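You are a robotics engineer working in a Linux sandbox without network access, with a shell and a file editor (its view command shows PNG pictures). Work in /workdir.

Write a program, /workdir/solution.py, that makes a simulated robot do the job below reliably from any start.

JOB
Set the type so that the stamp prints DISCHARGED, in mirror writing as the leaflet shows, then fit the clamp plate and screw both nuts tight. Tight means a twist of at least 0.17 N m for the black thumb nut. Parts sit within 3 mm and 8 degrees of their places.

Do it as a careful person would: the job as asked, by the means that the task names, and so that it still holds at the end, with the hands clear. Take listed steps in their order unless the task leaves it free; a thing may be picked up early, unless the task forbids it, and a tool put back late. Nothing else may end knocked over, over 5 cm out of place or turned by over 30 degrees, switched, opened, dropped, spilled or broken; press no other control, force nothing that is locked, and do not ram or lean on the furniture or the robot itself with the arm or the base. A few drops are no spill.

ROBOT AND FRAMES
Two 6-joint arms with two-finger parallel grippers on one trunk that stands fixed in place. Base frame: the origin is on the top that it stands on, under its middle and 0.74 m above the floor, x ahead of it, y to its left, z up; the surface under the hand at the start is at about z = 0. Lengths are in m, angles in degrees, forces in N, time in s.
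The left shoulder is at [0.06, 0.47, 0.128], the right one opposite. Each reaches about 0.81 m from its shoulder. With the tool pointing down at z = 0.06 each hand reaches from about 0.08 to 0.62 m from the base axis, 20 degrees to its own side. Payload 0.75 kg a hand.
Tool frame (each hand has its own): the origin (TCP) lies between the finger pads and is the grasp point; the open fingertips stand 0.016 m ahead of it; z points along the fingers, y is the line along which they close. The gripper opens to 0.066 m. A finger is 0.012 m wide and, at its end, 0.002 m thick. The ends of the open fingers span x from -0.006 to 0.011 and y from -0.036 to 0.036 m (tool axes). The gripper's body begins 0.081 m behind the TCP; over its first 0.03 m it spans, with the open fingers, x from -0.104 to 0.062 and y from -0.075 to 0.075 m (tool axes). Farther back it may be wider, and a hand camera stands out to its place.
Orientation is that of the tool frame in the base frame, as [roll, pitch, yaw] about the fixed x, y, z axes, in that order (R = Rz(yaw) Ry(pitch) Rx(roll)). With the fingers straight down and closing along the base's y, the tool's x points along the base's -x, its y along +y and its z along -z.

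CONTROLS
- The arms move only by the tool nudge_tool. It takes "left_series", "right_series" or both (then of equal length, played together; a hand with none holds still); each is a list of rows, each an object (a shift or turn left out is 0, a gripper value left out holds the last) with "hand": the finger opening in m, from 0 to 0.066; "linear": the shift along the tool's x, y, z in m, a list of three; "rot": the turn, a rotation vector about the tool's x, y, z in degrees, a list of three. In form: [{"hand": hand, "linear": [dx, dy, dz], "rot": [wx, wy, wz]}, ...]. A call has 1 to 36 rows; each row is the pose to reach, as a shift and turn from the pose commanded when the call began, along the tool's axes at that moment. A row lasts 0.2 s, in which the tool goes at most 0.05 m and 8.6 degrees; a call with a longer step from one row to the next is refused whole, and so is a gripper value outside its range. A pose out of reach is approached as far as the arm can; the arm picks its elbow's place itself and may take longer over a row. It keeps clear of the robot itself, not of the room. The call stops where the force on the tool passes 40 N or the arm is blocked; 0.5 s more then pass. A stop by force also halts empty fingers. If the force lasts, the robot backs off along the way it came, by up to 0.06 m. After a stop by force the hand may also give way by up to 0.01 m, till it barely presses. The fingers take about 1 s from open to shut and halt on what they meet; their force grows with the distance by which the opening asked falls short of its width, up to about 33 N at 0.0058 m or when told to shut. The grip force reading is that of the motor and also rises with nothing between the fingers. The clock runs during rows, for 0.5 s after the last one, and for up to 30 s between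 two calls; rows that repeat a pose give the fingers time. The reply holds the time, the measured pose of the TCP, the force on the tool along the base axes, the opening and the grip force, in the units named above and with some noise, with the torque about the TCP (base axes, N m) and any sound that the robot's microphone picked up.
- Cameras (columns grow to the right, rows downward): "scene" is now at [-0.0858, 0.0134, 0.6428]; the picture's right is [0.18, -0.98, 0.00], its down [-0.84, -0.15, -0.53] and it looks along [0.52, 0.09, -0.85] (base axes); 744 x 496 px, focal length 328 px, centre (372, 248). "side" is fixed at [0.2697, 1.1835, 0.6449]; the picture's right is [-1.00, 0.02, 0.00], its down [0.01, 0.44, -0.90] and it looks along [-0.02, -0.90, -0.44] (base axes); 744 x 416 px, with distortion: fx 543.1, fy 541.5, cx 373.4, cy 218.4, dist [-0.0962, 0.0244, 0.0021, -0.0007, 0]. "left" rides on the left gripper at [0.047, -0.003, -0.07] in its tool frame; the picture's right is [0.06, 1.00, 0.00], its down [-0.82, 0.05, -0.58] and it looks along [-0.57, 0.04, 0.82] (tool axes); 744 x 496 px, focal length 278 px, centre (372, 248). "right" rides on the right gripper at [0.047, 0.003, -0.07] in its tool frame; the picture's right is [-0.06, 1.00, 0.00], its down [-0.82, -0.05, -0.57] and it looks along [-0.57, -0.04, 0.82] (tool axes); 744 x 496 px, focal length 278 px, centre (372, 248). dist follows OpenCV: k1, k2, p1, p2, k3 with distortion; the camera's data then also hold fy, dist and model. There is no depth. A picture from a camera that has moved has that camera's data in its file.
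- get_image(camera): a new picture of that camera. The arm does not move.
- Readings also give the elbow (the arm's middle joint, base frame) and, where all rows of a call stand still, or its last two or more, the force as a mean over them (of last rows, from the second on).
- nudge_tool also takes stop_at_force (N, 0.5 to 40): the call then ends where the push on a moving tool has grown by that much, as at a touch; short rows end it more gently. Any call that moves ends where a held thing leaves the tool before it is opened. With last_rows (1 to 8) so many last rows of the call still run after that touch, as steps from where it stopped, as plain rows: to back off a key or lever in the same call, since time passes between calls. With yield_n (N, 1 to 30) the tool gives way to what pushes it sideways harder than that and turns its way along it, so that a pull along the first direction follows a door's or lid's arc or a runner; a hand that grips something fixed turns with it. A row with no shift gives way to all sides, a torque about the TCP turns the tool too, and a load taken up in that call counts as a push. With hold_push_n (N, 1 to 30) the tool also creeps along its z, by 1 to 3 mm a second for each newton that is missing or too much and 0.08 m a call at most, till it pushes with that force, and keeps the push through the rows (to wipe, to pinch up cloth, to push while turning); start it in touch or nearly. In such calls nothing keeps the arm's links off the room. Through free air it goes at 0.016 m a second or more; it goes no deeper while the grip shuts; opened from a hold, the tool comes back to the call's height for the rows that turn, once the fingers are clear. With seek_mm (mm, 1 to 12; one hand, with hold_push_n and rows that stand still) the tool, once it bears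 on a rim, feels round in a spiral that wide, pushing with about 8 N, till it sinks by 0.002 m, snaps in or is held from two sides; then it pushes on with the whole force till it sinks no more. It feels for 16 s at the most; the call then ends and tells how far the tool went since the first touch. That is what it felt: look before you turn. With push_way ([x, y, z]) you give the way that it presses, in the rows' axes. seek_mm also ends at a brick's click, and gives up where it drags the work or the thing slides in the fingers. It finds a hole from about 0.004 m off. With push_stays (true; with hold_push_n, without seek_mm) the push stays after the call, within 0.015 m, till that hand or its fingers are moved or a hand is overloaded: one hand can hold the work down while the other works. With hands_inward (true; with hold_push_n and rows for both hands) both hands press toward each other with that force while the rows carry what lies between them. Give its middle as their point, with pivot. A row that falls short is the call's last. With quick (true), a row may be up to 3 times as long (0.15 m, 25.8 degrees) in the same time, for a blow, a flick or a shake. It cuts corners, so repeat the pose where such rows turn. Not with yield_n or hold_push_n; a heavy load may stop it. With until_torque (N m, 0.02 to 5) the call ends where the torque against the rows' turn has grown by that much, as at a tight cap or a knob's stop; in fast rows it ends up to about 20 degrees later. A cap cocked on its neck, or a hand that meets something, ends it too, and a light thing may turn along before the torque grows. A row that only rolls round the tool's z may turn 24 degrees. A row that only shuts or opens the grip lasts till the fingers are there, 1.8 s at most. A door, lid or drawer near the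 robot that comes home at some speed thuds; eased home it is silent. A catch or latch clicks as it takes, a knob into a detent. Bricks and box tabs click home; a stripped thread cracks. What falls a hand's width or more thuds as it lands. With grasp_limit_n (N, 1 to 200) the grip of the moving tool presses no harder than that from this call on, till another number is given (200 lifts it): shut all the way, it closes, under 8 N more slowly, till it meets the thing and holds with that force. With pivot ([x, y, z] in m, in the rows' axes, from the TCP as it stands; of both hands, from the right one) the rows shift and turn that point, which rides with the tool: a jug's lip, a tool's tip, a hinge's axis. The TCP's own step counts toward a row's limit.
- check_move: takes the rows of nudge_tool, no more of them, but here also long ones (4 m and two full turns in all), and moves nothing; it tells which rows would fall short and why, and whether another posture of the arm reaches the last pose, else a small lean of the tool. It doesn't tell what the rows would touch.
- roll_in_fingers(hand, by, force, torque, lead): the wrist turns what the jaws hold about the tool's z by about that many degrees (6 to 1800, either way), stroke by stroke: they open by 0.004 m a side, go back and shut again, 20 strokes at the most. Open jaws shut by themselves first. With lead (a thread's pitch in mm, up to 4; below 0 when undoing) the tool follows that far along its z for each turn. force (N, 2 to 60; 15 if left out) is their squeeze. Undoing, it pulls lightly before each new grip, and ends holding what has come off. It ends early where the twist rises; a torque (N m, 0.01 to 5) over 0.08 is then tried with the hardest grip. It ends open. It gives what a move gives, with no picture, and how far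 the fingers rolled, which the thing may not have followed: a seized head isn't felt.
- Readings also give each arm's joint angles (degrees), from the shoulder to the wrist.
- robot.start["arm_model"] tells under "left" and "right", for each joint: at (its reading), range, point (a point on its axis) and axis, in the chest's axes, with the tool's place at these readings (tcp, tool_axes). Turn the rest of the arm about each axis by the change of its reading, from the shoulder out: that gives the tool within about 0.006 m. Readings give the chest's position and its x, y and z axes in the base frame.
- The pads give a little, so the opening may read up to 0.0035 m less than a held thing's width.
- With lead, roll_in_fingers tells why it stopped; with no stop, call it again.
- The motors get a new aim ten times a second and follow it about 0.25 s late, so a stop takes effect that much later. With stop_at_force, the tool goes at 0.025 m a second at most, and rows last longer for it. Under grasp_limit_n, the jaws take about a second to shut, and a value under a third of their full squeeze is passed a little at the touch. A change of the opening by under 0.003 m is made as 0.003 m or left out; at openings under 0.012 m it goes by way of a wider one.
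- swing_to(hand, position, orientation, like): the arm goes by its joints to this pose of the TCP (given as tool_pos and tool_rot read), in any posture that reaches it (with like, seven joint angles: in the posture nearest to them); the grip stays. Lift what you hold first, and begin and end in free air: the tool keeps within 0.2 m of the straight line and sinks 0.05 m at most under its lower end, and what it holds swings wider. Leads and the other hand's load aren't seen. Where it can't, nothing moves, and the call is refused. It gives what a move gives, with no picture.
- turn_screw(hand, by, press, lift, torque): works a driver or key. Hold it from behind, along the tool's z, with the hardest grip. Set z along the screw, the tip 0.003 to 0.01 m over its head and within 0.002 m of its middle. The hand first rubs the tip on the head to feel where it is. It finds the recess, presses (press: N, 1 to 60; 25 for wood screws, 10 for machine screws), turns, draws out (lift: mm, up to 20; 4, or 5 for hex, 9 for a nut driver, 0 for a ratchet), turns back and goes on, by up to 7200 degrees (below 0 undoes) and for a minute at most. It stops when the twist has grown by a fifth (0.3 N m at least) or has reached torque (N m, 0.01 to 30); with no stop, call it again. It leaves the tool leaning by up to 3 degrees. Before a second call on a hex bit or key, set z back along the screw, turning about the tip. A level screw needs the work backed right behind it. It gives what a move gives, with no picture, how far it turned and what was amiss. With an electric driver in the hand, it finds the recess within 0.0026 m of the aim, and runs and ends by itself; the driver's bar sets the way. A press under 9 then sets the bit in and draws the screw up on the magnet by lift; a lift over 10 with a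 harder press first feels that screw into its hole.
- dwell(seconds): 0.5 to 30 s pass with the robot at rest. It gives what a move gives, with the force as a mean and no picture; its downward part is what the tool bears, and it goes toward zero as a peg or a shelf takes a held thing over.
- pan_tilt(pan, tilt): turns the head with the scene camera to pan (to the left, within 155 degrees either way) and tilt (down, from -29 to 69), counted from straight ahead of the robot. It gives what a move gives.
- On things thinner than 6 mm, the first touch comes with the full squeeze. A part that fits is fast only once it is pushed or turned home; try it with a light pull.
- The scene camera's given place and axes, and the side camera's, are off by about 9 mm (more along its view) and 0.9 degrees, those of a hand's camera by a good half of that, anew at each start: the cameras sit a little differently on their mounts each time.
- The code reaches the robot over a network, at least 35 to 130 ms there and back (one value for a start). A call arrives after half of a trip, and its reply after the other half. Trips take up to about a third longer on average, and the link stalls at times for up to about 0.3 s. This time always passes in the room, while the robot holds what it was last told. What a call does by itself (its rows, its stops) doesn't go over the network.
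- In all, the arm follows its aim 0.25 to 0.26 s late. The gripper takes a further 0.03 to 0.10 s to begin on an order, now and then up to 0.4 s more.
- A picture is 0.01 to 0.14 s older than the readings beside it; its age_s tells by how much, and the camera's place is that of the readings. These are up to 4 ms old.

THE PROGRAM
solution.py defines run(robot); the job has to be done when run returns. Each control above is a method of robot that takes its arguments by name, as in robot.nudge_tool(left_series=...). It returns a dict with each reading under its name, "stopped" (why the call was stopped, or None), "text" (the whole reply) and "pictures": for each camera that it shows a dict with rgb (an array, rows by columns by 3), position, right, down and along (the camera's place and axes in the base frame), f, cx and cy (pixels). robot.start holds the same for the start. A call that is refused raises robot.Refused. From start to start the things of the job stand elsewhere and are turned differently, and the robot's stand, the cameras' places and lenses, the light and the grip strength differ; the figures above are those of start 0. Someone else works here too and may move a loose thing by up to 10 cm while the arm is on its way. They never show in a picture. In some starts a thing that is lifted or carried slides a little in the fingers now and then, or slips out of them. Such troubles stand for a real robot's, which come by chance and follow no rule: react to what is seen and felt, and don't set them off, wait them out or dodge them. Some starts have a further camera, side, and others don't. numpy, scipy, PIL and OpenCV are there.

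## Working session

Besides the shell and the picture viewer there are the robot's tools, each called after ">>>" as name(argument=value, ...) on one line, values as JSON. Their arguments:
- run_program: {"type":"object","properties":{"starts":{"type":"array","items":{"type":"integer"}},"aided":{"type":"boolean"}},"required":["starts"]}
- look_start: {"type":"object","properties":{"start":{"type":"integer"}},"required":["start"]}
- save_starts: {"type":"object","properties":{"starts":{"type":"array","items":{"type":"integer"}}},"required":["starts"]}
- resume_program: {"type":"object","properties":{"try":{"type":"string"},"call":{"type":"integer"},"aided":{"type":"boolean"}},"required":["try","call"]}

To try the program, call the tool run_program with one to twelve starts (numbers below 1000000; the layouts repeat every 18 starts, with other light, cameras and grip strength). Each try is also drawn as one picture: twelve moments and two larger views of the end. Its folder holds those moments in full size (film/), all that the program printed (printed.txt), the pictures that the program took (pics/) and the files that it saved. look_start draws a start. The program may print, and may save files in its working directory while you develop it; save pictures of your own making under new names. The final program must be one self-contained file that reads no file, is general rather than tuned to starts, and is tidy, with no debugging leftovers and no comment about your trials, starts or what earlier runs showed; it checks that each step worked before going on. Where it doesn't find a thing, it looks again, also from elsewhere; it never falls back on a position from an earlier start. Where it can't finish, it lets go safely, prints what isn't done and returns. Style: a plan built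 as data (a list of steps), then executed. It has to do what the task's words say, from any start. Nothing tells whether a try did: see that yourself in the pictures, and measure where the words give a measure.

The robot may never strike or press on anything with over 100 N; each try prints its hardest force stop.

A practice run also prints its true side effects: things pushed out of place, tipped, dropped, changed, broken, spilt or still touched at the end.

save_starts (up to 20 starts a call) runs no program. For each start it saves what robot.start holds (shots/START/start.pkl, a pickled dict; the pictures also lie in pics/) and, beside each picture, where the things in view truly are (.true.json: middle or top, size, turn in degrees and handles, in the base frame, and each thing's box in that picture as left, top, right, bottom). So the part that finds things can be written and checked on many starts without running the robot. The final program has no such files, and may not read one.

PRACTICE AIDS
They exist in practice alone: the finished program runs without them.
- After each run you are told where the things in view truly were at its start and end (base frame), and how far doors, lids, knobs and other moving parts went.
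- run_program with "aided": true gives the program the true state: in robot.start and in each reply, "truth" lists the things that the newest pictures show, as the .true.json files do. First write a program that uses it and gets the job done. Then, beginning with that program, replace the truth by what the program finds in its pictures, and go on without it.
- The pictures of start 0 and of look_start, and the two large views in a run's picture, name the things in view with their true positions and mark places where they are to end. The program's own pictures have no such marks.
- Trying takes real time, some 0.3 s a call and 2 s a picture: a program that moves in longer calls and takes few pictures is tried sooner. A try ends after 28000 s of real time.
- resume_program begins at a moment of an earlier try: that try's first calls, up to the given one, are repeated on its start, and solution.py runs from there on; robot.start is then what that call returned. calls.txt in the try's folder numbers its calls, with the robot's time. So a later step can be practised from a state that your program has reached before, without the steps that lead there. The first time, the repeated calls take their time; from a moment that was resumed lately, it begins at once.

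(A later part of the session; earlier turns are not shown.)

View /workdir/v/a.png

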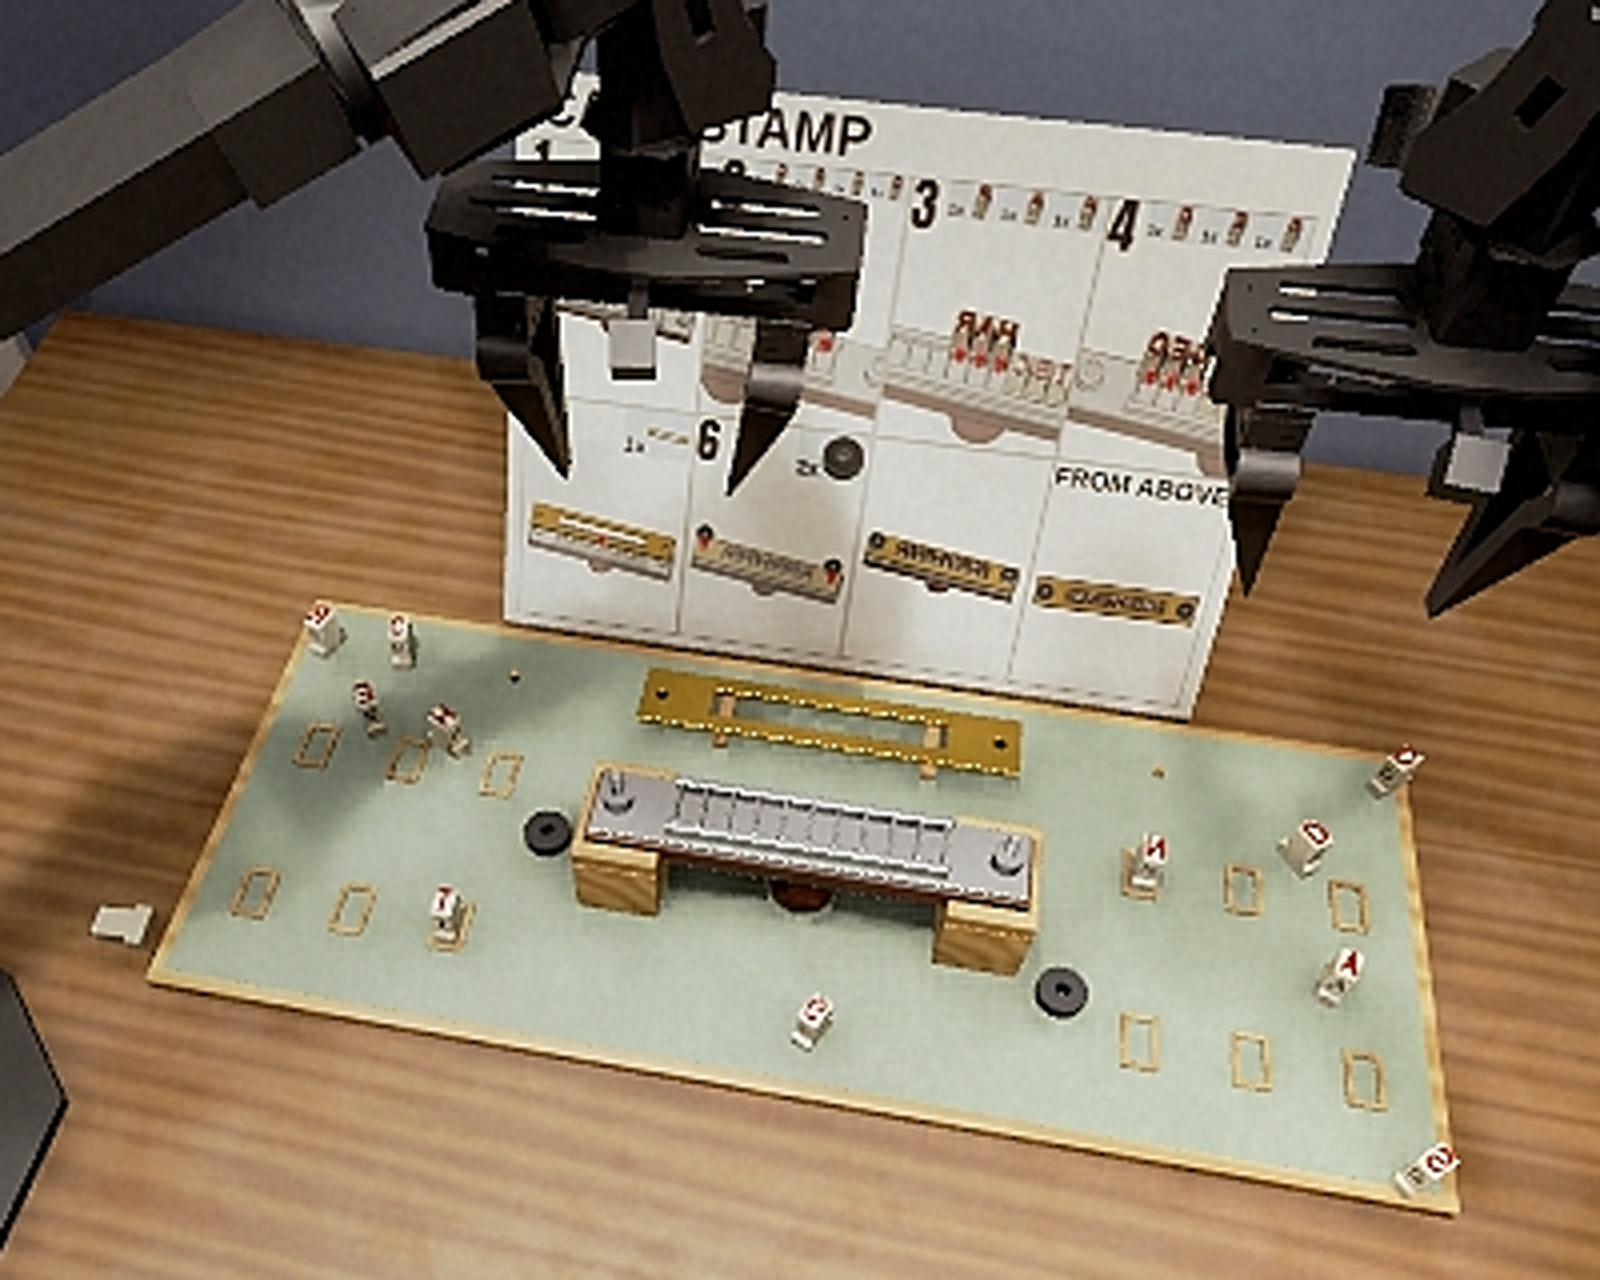

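View /workdir/v/b.png

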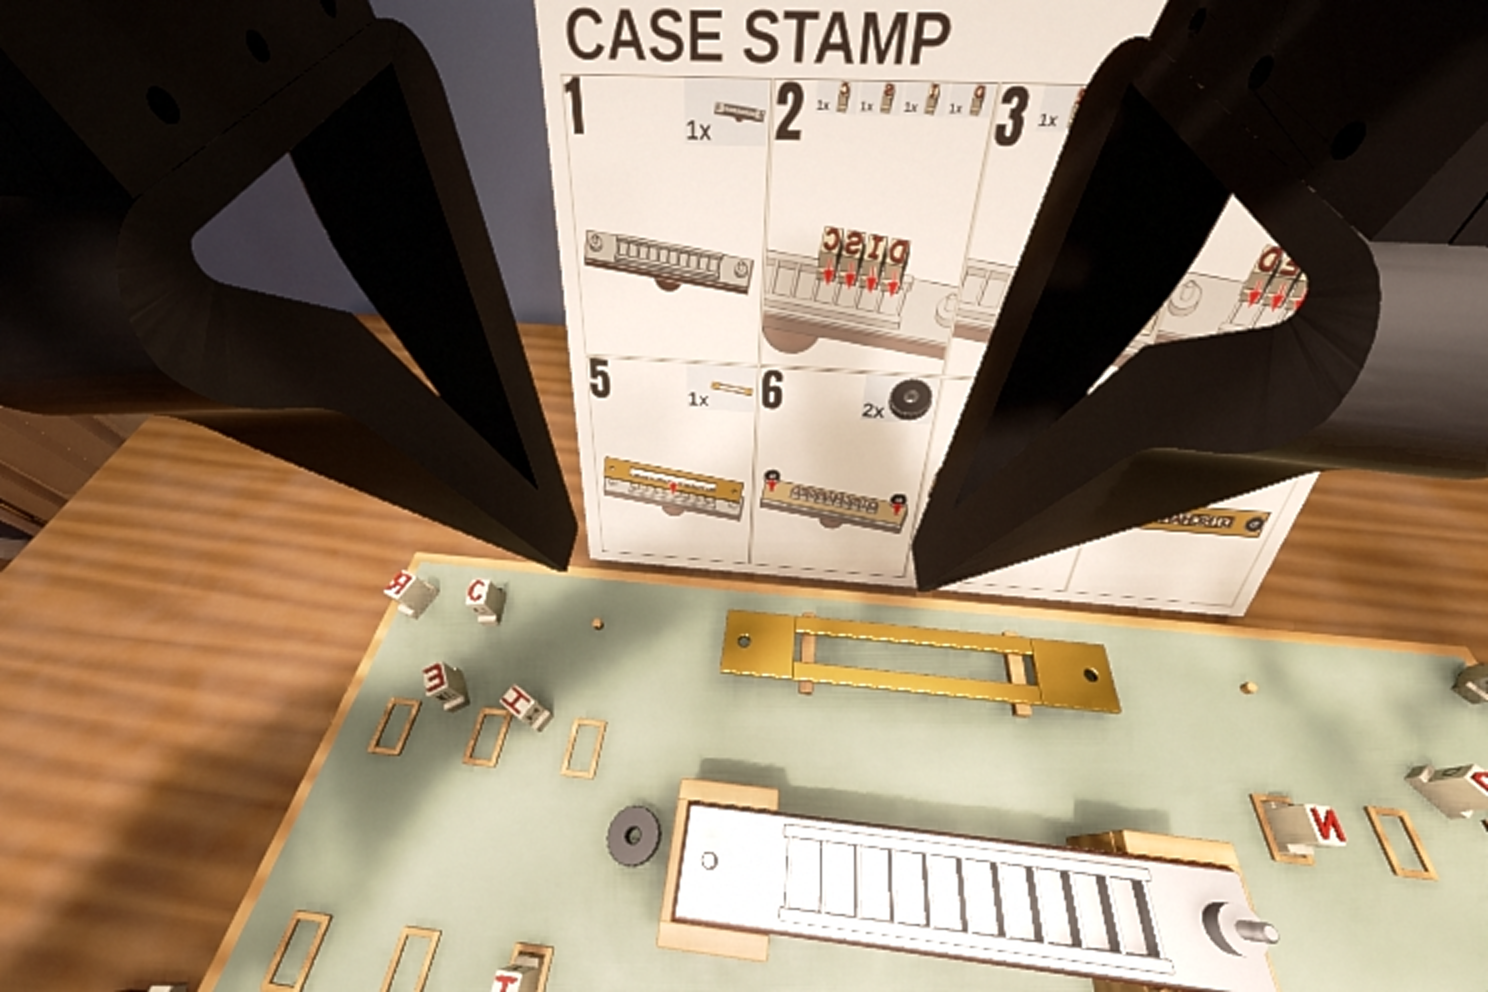

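View /workdir/v/c.png

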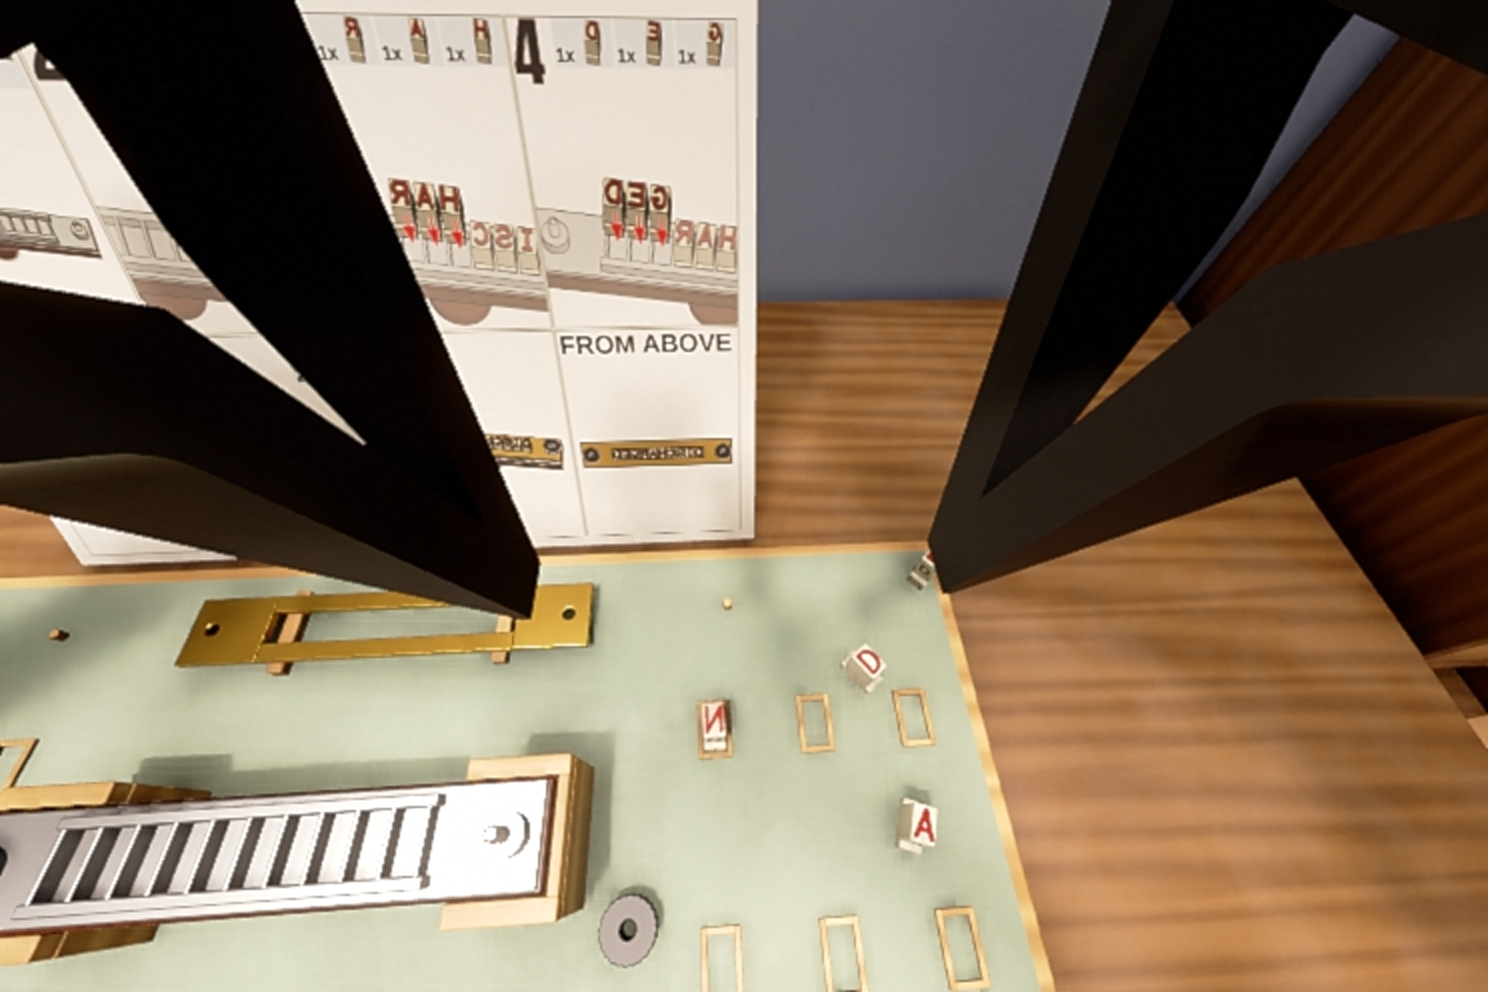

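```bash
cd /workdir; cat > solution.py <<'E'
import numpy as np, pickle, time
from scipy.spatial.transform import Rotation as Rot

def run(robot):
    log=[]
    def rec(tag,r):
        log.append((tag,r))
        print(tag, r['text'].replace('\n',' | ')[:900], list(r.get('pictures',{})))
    print([a for a in dir(robot) if not a.startswith('__')])
    print(robot.start.keys())
    t=time.time()
    r=robot.nudge_tool(left_series=[{'linear':[0,0,0]}]*2); rec('still',r); print(time.time()-t)
    r=robot.nudge_tool(left_series=[{'linear':[0,0,0.02]},{'linear':[0,0,0.04]}]); rec('down',r); print(time.time()-t)
    r=robot.check_move(left_series=[{'linear':[0,0,0.02]},{'linear':[0.6,0,0.04]}]); print(r)
    def go(hand,p,yaw,pitch=0):
        R=Rot.from_euler('z',yaw,degrees=True)*Rot.from_euler('xyz',[180,0,180],degrees=True)*Rot.from_euler('y',pitch,degrees=True)
        r=robot.swing_to(hand=hand,position=list(p),orientation=list(R.as_euler('xyz',degrees=True)))
        rec(f'swing {p} {yaw}',r)
        r=robot.get_image(camera=hand); log.append(('img',r)); print(time.time()-t)
    go('right',[0.25,-0.3,0.25],0)
    go('left',[0.285,0.08,0.16],-90)
    go('left',[0.285,0.06,0.12],-90)
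    go('left',[0.285,0.0,0.12],-90)
    go('left',[0.285,0.0,0.10],-90)
    go('left',[0.30,0.025,0.16],0)
    go('left',[0.30,0.025,0.12],0,-30)
    go('left',[0.30,0.11,0.13],0,-30)
    go('left',[0.395,0.025,0.12],0)
    go('left',[0.395,0.10,0.06],0)
    go('left',[0.35,0.26,0.12],0)
    go('left',[0.35,0.265,0.07],0)
    go('left',[0.35,0.265,0.07],-90)
    go('left',[0.35,0.265,0.07],90)
    go('left',[0.23,0.205,0.07],0)
    go('left',[0.23,0.205,0.07],-90)
    go('left',[0.2,0.381,0.07],-90)
    go('left',[0.2,0.381,0.05],-90)
    go('left',[0.2,0.381,0.05],90)
    pickle.dump(log,open('log.pkl','wb'))
E
```

```text
(no output)
```

>>> run_program(starts=[0], aided=true)

```text
start 0: the program crashed; ended at 29 s after 38 calls; force stops 0; side effects: none; picture: runs/002_start0/film.png
truly, at the start (base frame, m): letter d slug middle [0.355, -0.239, 0.025], turned 127.0 degrees; letter i slug middle [0.2, 0.381, 0.006], turned -85.0 degrees; letter s slug middle [0.183, -0.283, 0.025], turned -138.0 degrees; letter c slug middle [0.404, 0.284, 0.025], turned 98.0 degrees; letter h slug middle [0.345, 0.239, 0.025], turned 152.0 degrees; letter a slug middle [0.279, -0.251, 0.025], turned -109.0 degrees; letter r slug middle [0.404, 0.333, 0.025], turned -109.0 degrees; letter g slug middle [0.205, 0.008, 0.025], turned 62.0 degrees; letter e slug middle [0.352, 0.288, 0.025], turned -56.0 degrees; letter d slug middle [0.415, -0.291, 0.025], turned 41.0 degrees; brass clamp plate middle [0.395, 0.025, 0.021], turned -90.0 degrees; black thumb nut middle [0.292, 0.167, 0.016], turned -3.0 degrees; black thumb nut middle [0.247, -0.114, 0.016], turned -168.0 degrees; stamp holder middle [0.285, 0.025, 0.053], turned -90.0 degrees; letter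 n slug middle [0.33, -0.155, 0.025], turned -90.0 degrees; stamp board middle [0.305, 0.025, 0.032], turned -90.0 degrees
truly, at the end (base frame, m): letter d slug middle [0.355, -0.239, 0.025], turned 127.0 degrees; letter i slug middle [0.2, 0.381, 0.006], turned -85.0 degrees; letter s slug middle [0.183, -0.283, 0.025], turned -138.0 degrees; letter c slug middle [0.404, 0.284, 0.025], turned 98.0 degrees; letter h slug middle [0.345, 0.239, 0.025], turned 152.0 degrees; letter a slug middle [0.279, -0.251, 0.025], turned -109.0 degrees; letter r slug middle [0.404, 0.333, 0.025], turned -109.0 degrees; letter g slug middle [0.205, 0.008, 0.025], turned 62.0 degrees; letter e slug middle [0.352, 0.288, 0.025], turned -56.0 degrees; letter d slug middle [0.415, -0.291, 0.025], turned 41.0 degrees; brass clamp plate middle [0.395, 0.025, 0.021], turned -90.0 degrees; black thumb nut middle [0.292, 0.167, 0.016], turned -3.0 degrees; black thumb nut middle [0.247, -0.114, 0.016], turned -168.0 degrees; letter t slug middle [0.23, 0.205, 0.025], turned -90.0 degrees; letter n slug middle [0.33, -0.155, 0.025], turned -90.0 degrees; stamp holder middle [0.285, 0.025, 0.053], turned -90.0 degrees
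xes: [[1.0, 0.0, 0.0], [0.0, 1.0, 0.0], [0.0, 0.0, 1.0]] | head pan, tilt: [10.3, 58.2] []
23.363130569458008
swing [0.23, 0.205, 0.07] -90 t: 27.5 | left_tool_pos: [0.2296, 0.2077, 0.0635] | left_tool_rot: [-179.4, -1.1, 90.8] | left_wrist_force: [0.2, -1.1, 0.2] | left_moment: [-0.03, 0.01, 0.05] | left_gripper_width: 0.066 | left_gripper_force: 0.1 | left_joint angles: [57.1, 1.1, 0.0, 122.0, -0.1, 58.2, -32.1] | left_elbow: [0.0951, 0.415, 0.4271] | right_tool_pos: [0.2495, -0.2977, 0.2455] | right_tool_rot: [-179.3, -0.8, -179.7] | right_wrist_force: [1.4, 0.7, 1.1] | right_moment: [0.0, 0.03, -0.03] | right_gripper_width: 0.066 | right_gripper_force: 0.0 | right_joint angles: [42.3, -18.7, 0.0, 106.1, 0.0, 93.8, 41.9] | right_elbow: [0.031, -0.4971, 0.4309] | chest position: [-0.0001, -0.0001, 0.128] | chest axes: [[1.0, 0.0, 0.0], [0.0, 1.0, 0.0], [0.0, 0.0, 1.0]] | head pan, tilt: [10.3, 58.2] []
25.063488721847534
swing [0.2, 0.381, 0.07] -90 t: 28.9 | left_tool_pos: [0.1992, 0.3794, 0.0686] | left_tool_rot: [-179.7, -0.4, 90.0] | left_wrist_force: [1.0, -2.0, 0.0] | left_moment: [-0.02, -0.05, 0.07] | left_gripper_width: 0.066 | left_gripper_force: 0.0 | left_joint angles: [33.2, -28.5, 0.0, 148.9, -0.2, 60.2, -56.7] | left_elbow: [-0.0161, 0.52, 0.4199] | right_tool_pos: [0.2495, -0.2977, 0.2455] | right_tool_rot: [-179.3, -0.8, -179.7] | right_wrist_force: [1.0, 1.1, 1.2] | right_moment: [0.0, 0.03, 0.0] | right_gripper_width: 0.066 | right_gripper_force: 0.1 | right_joint angles: [42.3, -18.7, 0.0, 106.1, 0.0, 93.8, 41.9] | right_elbow: [0.031, -0.4971, 0.4309] | chest position: [-0.0001, -0.0001, 0.128] | chest axes: [[1.0, 0.0, 0.0], [0.0, 1.0, 0.0], [0.0, 0.0, 1.0]] | head pan, tilt: [10.3, 58.2] []
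26.384278297424316
Traceback (most recent call last):
  File "solution.py", line 37, in run
    go('left',[0.2,0.381,0.05],-90)
    ~~^^^^^^^^^^^^^^^^^^^^^^^^^^^^^
  File "solution.py", line 17, in go
    r=robot.swing_to(hand=hand,position=list(p),orientation=list(R.as_euler('xyz',degrees=True)))
Refused: it found no way there; nothing moved
```

```bash
cd /workdir; ls runs/002_start0 runs/002_start0/pics; cut -c1-420 runs/002_start0/printed.txt | head -60; head -20 runs/002_start0/calls.txt | cut -c1-200
```

```text
runs/002_start0:
calls.txt
film
film.png
pics
printed.txt
solution.py

runs/002_start0/pics:
000_left.json
000_left.png
000_right.json
000_right.png
000_scene.json
000_scene.png
000_side.json
000_side.png
005_right.json
005_right.png
008_left.json
008_left.png
010_left.json
010_left.png
012_left.json
012_left.png
014_left.json
014_left.png
016_left.json
016_left.png
019_left.json
019_left.png
021_left.json
021_left.png
023_left.json
023_left.png
025_left.json
025_left.png
028_left.json
028_left.png
030_left.json
030_left.png
032_left.json
032_left.png
035_left.json
035_left.png
037_left.json
037_left.png
039_left.json
039_left.png
041_left.json
041_left.png
['Refused', '_answer', '_n', 'start']
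dict_keys(['stopped', 'text', 't', 'left_tool_pos', 'left_tool_rot', 'left_wrist_force', 'left_moment', 'left_gripper_width', 'left_gripper_force', 'left_joint angles', 'left_elbow', 'right_tool_pos', 'right_tool_rot', 'right_wrist_force', 'right_moment', 'right_gripper_width', 'right_gripper_force', 'right_joint angles', 'right_elbow', 'chest position', 'chest axes', 'head pan, tilt', 'truth', 'pictures', 'arm_model
still t: 1.0 | left_tool_pos: [0.335, 0.1122, 0.262] | left_tool_rot: [178.7, -1.0, 179.7] | left_wrist_force: [-1.7, 1.8, -0.9] | left_mean force: [-1.11, 1.08, -0.86] | left_moment: [-0.01, -0.05, 0.0] | left_gripper_width: 0.066 | left_gripper_force: 0.1 | left_joint angles: [52.5, 22.0, 0.0, 53.0, 0.0, 106.7, 52.1] | left_elbow: [0.1622, 0.3371, 0.3839] | right_tool_pos: [0.3173, -0.155, 0.2633] | right_tool_rot:
0.5839824676513672
down t: 1.9 | left_tool_pos: [0.3361, 0.1106, 0.2184] | left_tool_rot: [178.5, -1.2, 179.7] | left_wrist_force: [2.5, -3.2, 0.8] | left_moment: [-0.01, 0.02, 0.0] | left_gripper_width: 0.066 | left_gripper_force: 0.1 | left_joint angles: [52.4, 20.6, 0.0, 63.5, 0.0, 97.8, 52.1] | left_elbow: [0.1578, 0.342, 0.3881] | right_tool_pos: [0.3173, -0.155, 0.2633] | right_tool_rot: [-179.1, -0.8, -179.6] | right_wrist_force
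1.1778957843780518
{'stopped': None, 'text': 'every row is in reach', 'every row is in reach': '', 'truth': [{'name': 'letter d slug', 'centre': [0.355, -0.239, 0.025], 'size': [0.011, 0.022, 0.03], 'yaw': 127.0, 'tilt': 0, 'foot_top_z': [0.01, 0.04]}, {'name': 'letter i slug', 'centre': [0.2, 0.381, 0.006], 'size': [0.011, 0.022, 0.03], 'yaw': -85.0, 'tilt': 90, 'foot_top_z': [0.0, 0.011]}, {'name': 'letter s slug', 'centre': [0.183, 
swing [0.25, -0.3, 0.25] 0 t: 3.5 | left_tool_pos: [0.3359, 0.1108, 0.218] | left_tool_rot: [178.5, -1.1, 179.7] | left_wrist_force: [1.7, -4.0, 1.9] | left_moment: [0.03, 0.01, 0.0] | left_gripper_width: 0.066 | left_gripper_force: 0.1 | left_joint angles: [52.4, 20.5, 0.0, 63.8, 0.0, 97.5, 52.1] | left_elbow: [0.1578, 0.342, 0.3881] | right_tool_pos: [0.2499, -0.2973, 0.2461] | right_tool_rot: [-179.3, -0.8, -179.7
2.8140244483947754
swing [0.285, 0.08, 0.16] -90 t: 5.3 | left_tool_pos: [0.2875, 0.0812, 0.1461] | left_tool_rot: [-179.1, -1.6, 90.7] | left_wrist_force: [2.6, -3.2, 1.6] | left_moment: [0.0, 0.05, 0.04] | left_gripper_width: 0.066 | left_gripper_force: 0.1 | left_joint angles: [59.7, 20.3, 0.0, 77.9, 0.0, 83.6, -29.6] | left_elbow: [0.141, 0.332, 0.389] | right_tool_pos: [0.2497, -0.2975, 0.2458] | right_tool_rot: [-179.3, -0.8, -17
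4.578286409378052
swing [0.285, 0.06, 0.12] -90 t: 6.2 | left_tool_pos: [0.2872, 0.0629, 0.1171] | left_tool_rot: [-179.8, -0.4, 90.1] | left_wrist_force: [0.1, -0.9, 0.5] | left_moment: [0.05, -0.01, 0.02] | left_gripper_width: 0.066 | left_gripper_force: 0.0 | left_joint angles: [60.9, 23.6, 0.0, 78.4, 0.0, 78.6, -29.1] | left_elbow: [0.1448, 0.3167, 0.3791] | right_tool_pos: [0.2496, -0.2976, 0.2457] | right_tool_rot: [-179.3, -0.8
5.625873804092407
swing [0.285, 0.0, 0.12] -90 t: 7.4 | left_tool_pos: [0.2854, 0.0048, 0.1099] | left_tool_rot: [-179.4, -1.2, 90.0] | left_wrist_force: [-1.7, 3.0, -1.4] | left_moment: [-0.03, -0.01, -0.03] | left_gripper_width: 0.066 | left_gripper_force: 0.0 | left_joint angles: [64.1, 35.6, 0.0, 59.8, 0.0, 86.0, -25.9] | left_elbow: [0.157, 0.2688, 0.337] | right_tool_pos: [0.2495, -0.2977, 0.2455] | right_tool_rot: [-179.3, -0.8
6.736259460449219
swing [0.285, 0.0, 0.1] -90 t: 8.3 | left_tool_pos: [0.2869, 0.0019, 0.0952] | left_tool_rot: [-179.7, -0.5, 90.0] | left_wrist_force: [0.9, -0.4, 0.6] | left_moment: [0.05, 0.01, -0.04] | left_gripper_width: 0.066 | left_gripper_force: 0.1 | left_joint angles: [64.1, 36.2, 0.0, 61.6, 0.0, 82.9, -25.9] | left_elbow: [0.1581, 0.2671, 0.3349] | right_tool_pos: [0.2495, -0.2977, 0.2455] | right_tool_rot: [-179.3, -0.8, 
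7.655802249908447
swing [0.3, 0.025, 0.16] 0 t: 10.2 | left_tool_pos: [0.2964, 0.0263, 0.137] | left_tool_rot: [177.3, -1.5, 179.2] | left_wrist_force: [0.4, 0.2, -1.1] | left_moment: [-0.04, -0.03, -0.03] | left_gripper_width: 0.066 | left_gripper_force: 0.1 | left_joint angles: [62.0, 33.1, 0.0, 58.8, 0.0, 91.1, 61.1] | left_elbow: [0.1609, 0.2811, 0.3472] | right_tool_pos: [0.2495, -0.2977, 0.2455] | right_tool_rot: [-179.3, -0.8, 
9.260146379470825
swing [0.3, 0.025, 0.12] 0 t: 11.7 | left_tool_pos: [0.3001, 0.0271, 0.1034] | left_tool_rot: [178.0, 28.9, 179.4] | left_wrist_force: [0.6, -3.5, 0.0] | left_moment: [0.01, 0.02, -0.02] | left_gripper_width: 0.066 | left_gripper_force: 0.1 | left_joint angles: [72.3, 26.2, 0.0, 81.8, -30.5, 67.5, 83.0] | left_elbow: [0.1169, 0.2931, 0.371] | right_tool_pos: [0.2495, -0.2976, 0.2455] | right_tool_rot: [-179.3, -0.8, 
10.711337804794312
swing [0.3, 0.11, 0.13] 0 t: 12.9 | left_tool_pos: [0.2976, 0.1089, 0.1179] | left_tool_rot: [178.3, 29.3, 178.9] | left_wrist_force: [0.8, -2.1, -0.8] | left_moment: [0.02, 0.06, 0.0] | left_gripper_width: 0.066 | left_gripper_force: 0.0 | left_joint angles: [69.1, 10.9, 0.0, 102.5, -32.2, 60.7, 83.0] | left_elbow: [0.1011, 0.362, 0.4109] | right_tool_pos: [0.2495, -0.2976, 0.2455] | right_tool_rot: [-179.3, -0.8, -
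11.919984102249146
swing [0.395, 0.025, 0.12] 0 t: 14.9 | left_tool_pos: [0.3917, 0.027, 0.1086] | left_tool_rot: [178.6, -0.7, -180.0] | left_wrist_force: [-3.5, 4.3, -0.9] | left_moment: [0.02, -0.03, 0.02] | left_gripper_width: 0.066 | left_gripper_force: 0.0 | left_joint angles: [53.3, 46.8, 0.0, 39.7, -0.2, 95.1, 53.2] | left_elbow: [0.215, 0.262, 0.2899] | right_tool_pos: [0.2495, -0.2977, 0.2455] | right_tool_rot: [-179.3, -0.8,
13.658509492874146
swing [0.395, 0.1, 0.06] 0 t: 16.4 | left_tool_pos: [0.3914, 0.1005, 0.0429] | left_tool_rot: [178.4, -1.2, 180.0] | left_wrist_force: [3.6, -3.0, -0.5] | left_moment: [0.02, -0.01, 0.0] | left_gripper_width: 0.066 | left_gripper_force: 0.1 | left_joint angles: [48.2, 34.8, 0.0, 74.3, -0.2, 73.0, 48.1] | left_elbow: [0.2071, 0.3061, 0.34] | right_tool_pos: [0.2495, -0.2977, 0.2455] | right_tool_rot: [-179.3, -0.8, -1
15.10143518447876
swing [0.35, 0.26, 0.12] 0 t: 17.9 | left_tool_pos: [0.3492, 0.2586, 0.1117] | left_tool_rot: [179.1, -1.0, 179.9] | left_wrist_force: [2.6, -1.4, 0.0] | left_moment: [0.0, 0.0, 0.0] | left_gripper_width: 0.066 | left_gripper_force: 0.1 | left_joint angles: [36.3, 4.7, 0.0, 106.9, -0.1, 69.7, 36.2] | left_elbow: [0.1281, 0.4199, 0.422] | right_tool_pos: [0.2495, -0.2977, 0.2455] | right_tool_rot: [-179.3, -0.8, -179.
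16.566619873046875
swing [0.35, 0.265, 0.07] 0 t: 18.9 | left_tool_pos: [0.3482, 0.264, 0.0688] | left_tool_rot: [179.7, -0.2, 179.9] | left_wrist_force: [-0.3, -1.2, 0.5] | left_moment: [0.01, 0.04, 0.06] | left_gripper_width: 0.066 | left_gripper_force: 0.1 | left_joint angles: [35.6, 7.0, 0.0, 112.9, -0.1, 60.4, 35.5] | left_elbow: [0.1381, 0.414, 0.4189] | right_tool_pos: [0.2495, -0.2977, 0.2455] | right_tool_rot: [-179.3, -0.8, -
17.60160732269287
swing [0.35, 0.265, 0.07] -90 t: 20.8 | left_tool_pos: [0.3479, 0.2652, 0.0658] | left_tool_rot: [-179.4, -0.5, 90.3] | left_wrist_force: [-0.2, -0.8, 0.3] | left_moment: [0.0, -0.01, 0.03] | left_gripper_width: 0.066 | left_gripper_force: 0.0 | left_joint angles: [35.4, 7.4, 0.0, 113.2, -0.1, 60.3, -54.3] | left_elbow: [0.139, 0.4131, 0.4181] | right_tool_pos: [0.2495, -0.2977, 0.2455] | right_tool_rot: [-179.3, -0.
19.350197553634644
swing [0.35, 0.265, 0.07] 90 t: 23.9 | left_tool_pos: [0.348, 0.265, 0.0656] | left_tool_rot: [179.4, 0.4, -90.5] | left_wrist_force: [-0.5, 0.0, -0.4] | left_moment: [0.03, -0.03, -0.04] | left_gripper_width: 0.066 | left_gripper_force: 0.1 | left_joint angles: [35.4, 7.4, 0.0, 113.2, 0.1, 60.1, 124.8] | left_elbow: [0.1392, 0.4141, 0.4179] | right_tool_pos: [0.2495, -0.2977, 0.2455] | right_tool_rot: [-179.3, -0.8,
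21.88138747215271
swing [0.23, 0.205, 0.07] 0 t: 25.6 | left_tool_pos: [0.2305, 0.2069, 0.0637] | left_tool_rot: [178.8, -0.6, -179.3] | left_wrist_force: [1.8, -2.0, -0.4] | left_moment: [0.0, 0.06, 0.01] | left_gripper_width: 0.066 | left_gripper_force: 0.0 | left_joint angles: [57.1, 1.3, 0.0, 121.6, -0.1, 58.4, 57.8] | left_elbow: [0.0959, 0.4143, 0.427] | right_tool_pos: [0.2495, -0.2977, 0.2455] | right_tool_rot: [-179.3, -0.8, 
23.363130569458008
swing [0.23, 0.205, 0.07] -90 t: 27.5 | left_tool_pos: [0.2296, 0.2077, 0.0635] | left_tool_rot: [-179.4, -1.1, 90.8] | left_wrist_force: [0.2, -1.1, 0.2] | left_moment: [-0.03, 0.01, 0.05] | left_gripper_width: 0.066 | left_gripper_force: 0.1 | left_joint angles: [57.1, 1.1, 0.0, 122.0, -0.1, 58.2, -32.1] | left_elbow: [0.0951, 0.415, 0.4271] | right_tool_pos: [0.2495, -0.2977, 0.2455] | right_tool_rot: [-179.3, -0.
25.063488721847534
swing [0.2, 0.381, 0.07] -90 t: 28.9 | left_tool_pos: [0.1992, 0.3794, 0.0686] | left_tool_rot: [-179.7, -0.4, 90.0] | left_wrist_force: [1.0, -2.0, 0.0] | left_moment: [-0.02, -0.05, 0.07] | left_gripper_width: 0.066 | left_gripper_force: 0.0 | left_joint angles: [33.2, -28.5, 0.0, 148.9, -0.2, 60.2, -56.7] | left_elbow: [-0.0161, 0.52, 0.4199] | right_tool_pos: [0.2495, -0.2977, 0.2455] | right_tool_rot: [-179.3, -
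26.384278297424316
Traceback (most recent call last):
  File "solution.py", line 37, in run
    go('left',[0.2,0.381,0.05],-90)
    ~~^^^^^^^^^^^^^^^^^^^^^^^^^^^^^
  File "solution.py", line 17, in go
    r=robot.swing_to(hand=hand,position=list(p),orientation=list(R.as_euler('xyz',degrees=True)))
Refused: it found no way there; nothing moved
1 1.0 s nudge_tool
2 1.9 s nudge_tool
3 2.0 s check_move
4 3.5 s swing_to
5 3.5 s get_image
6 5.3 s swing_to
7 5.4 s get_image
8 6.2 s swing_to
9 6.3 s get_image
10 7.4 s swing_to
11 7.5 s get_image
12 8.3 s swing_to
13 8.4 s get_image
14 10.2 s swing_to
15 10.3 s get_image
16 11.7 s swing_to
17 11.7 s get_image
18 12.9 s swing_to
19 12.9 s get_image
20 14.9 s swing_to
```

View /workdir/v/a.png

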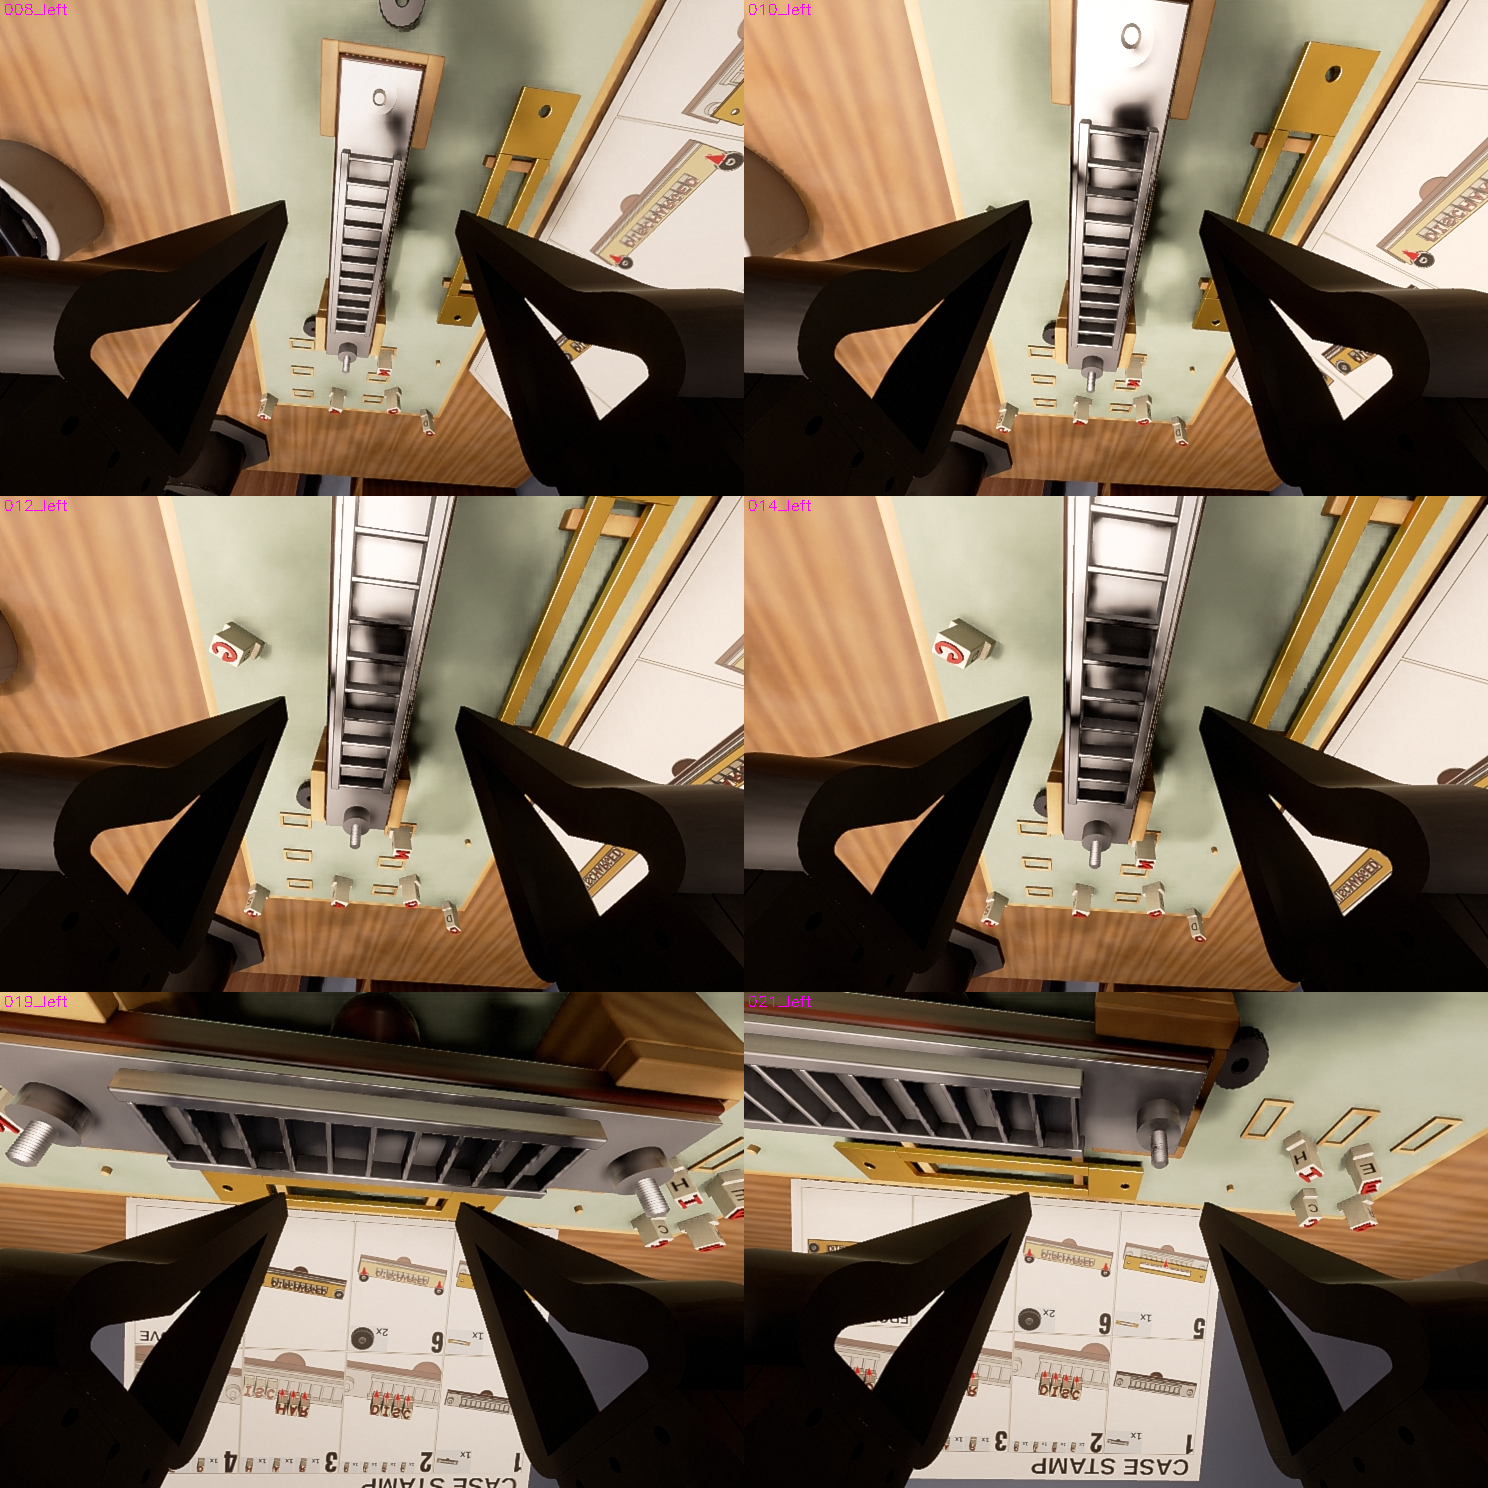

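View /workdir/v/b.png

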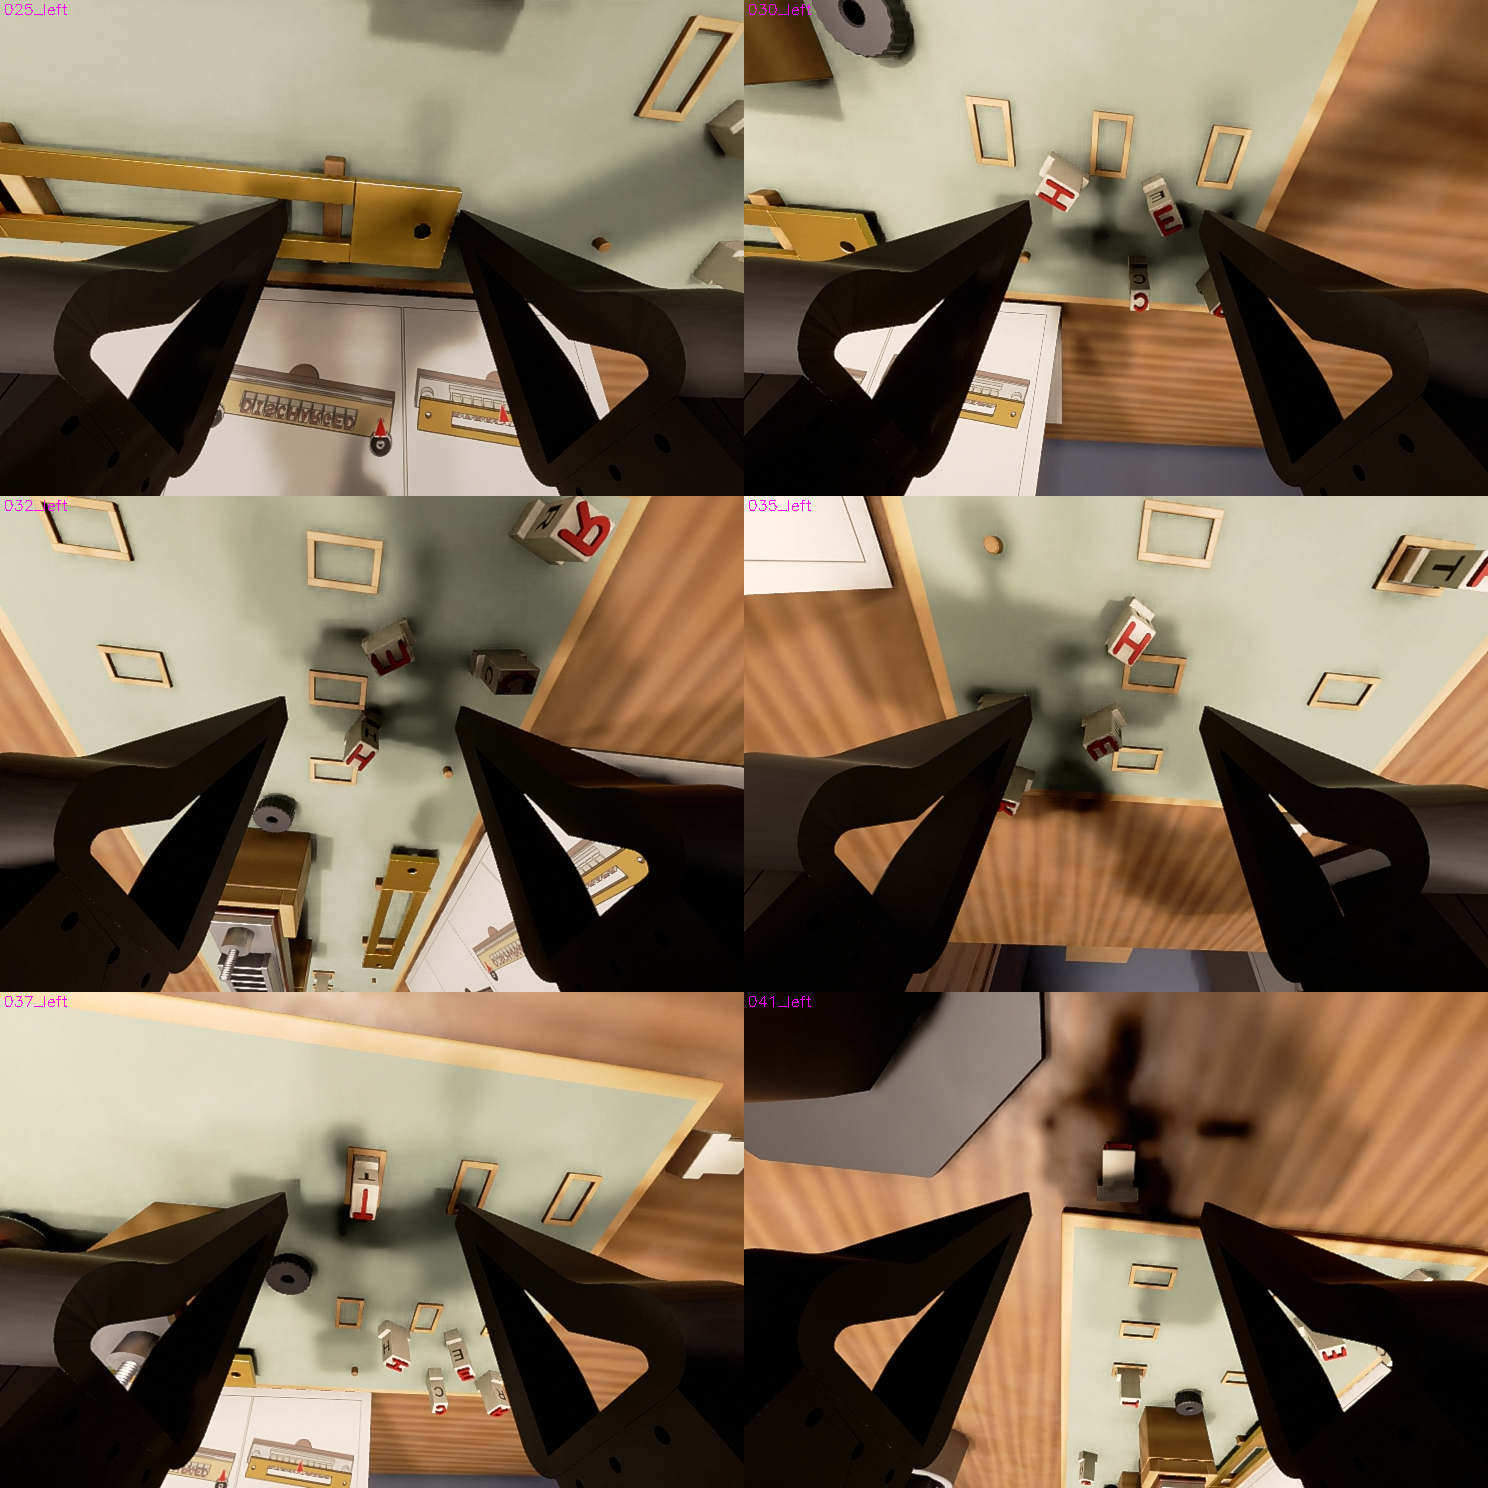

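```bash
cd /workdir; python3 tools/mont.py v/a.png $(for i in 1 2 3 4 5 6 7 8 9 10 11 12 13 14 15; do echo shots/$i/pics/000_scene.png; done) -c 3 -s 0.7;  python3 - <<'E'
import pickle,cv2,numpy as np
ims=[pickle.load(open(f'shots/{i}/start.pkl','rb'))['pictures']['left']['rgb'][:300,60:680,::-1] for i in range(1,16)]
o=np.vstack([np.hstack(ims[i*3:i*3+3]) for i in range(5)])
cv2.imwrite('v/b.png',cv2.resize(o,None,fx=.8,fy=.8,interpolation=cv2.INTER_AREA))
E
```

```text
(no output)
```

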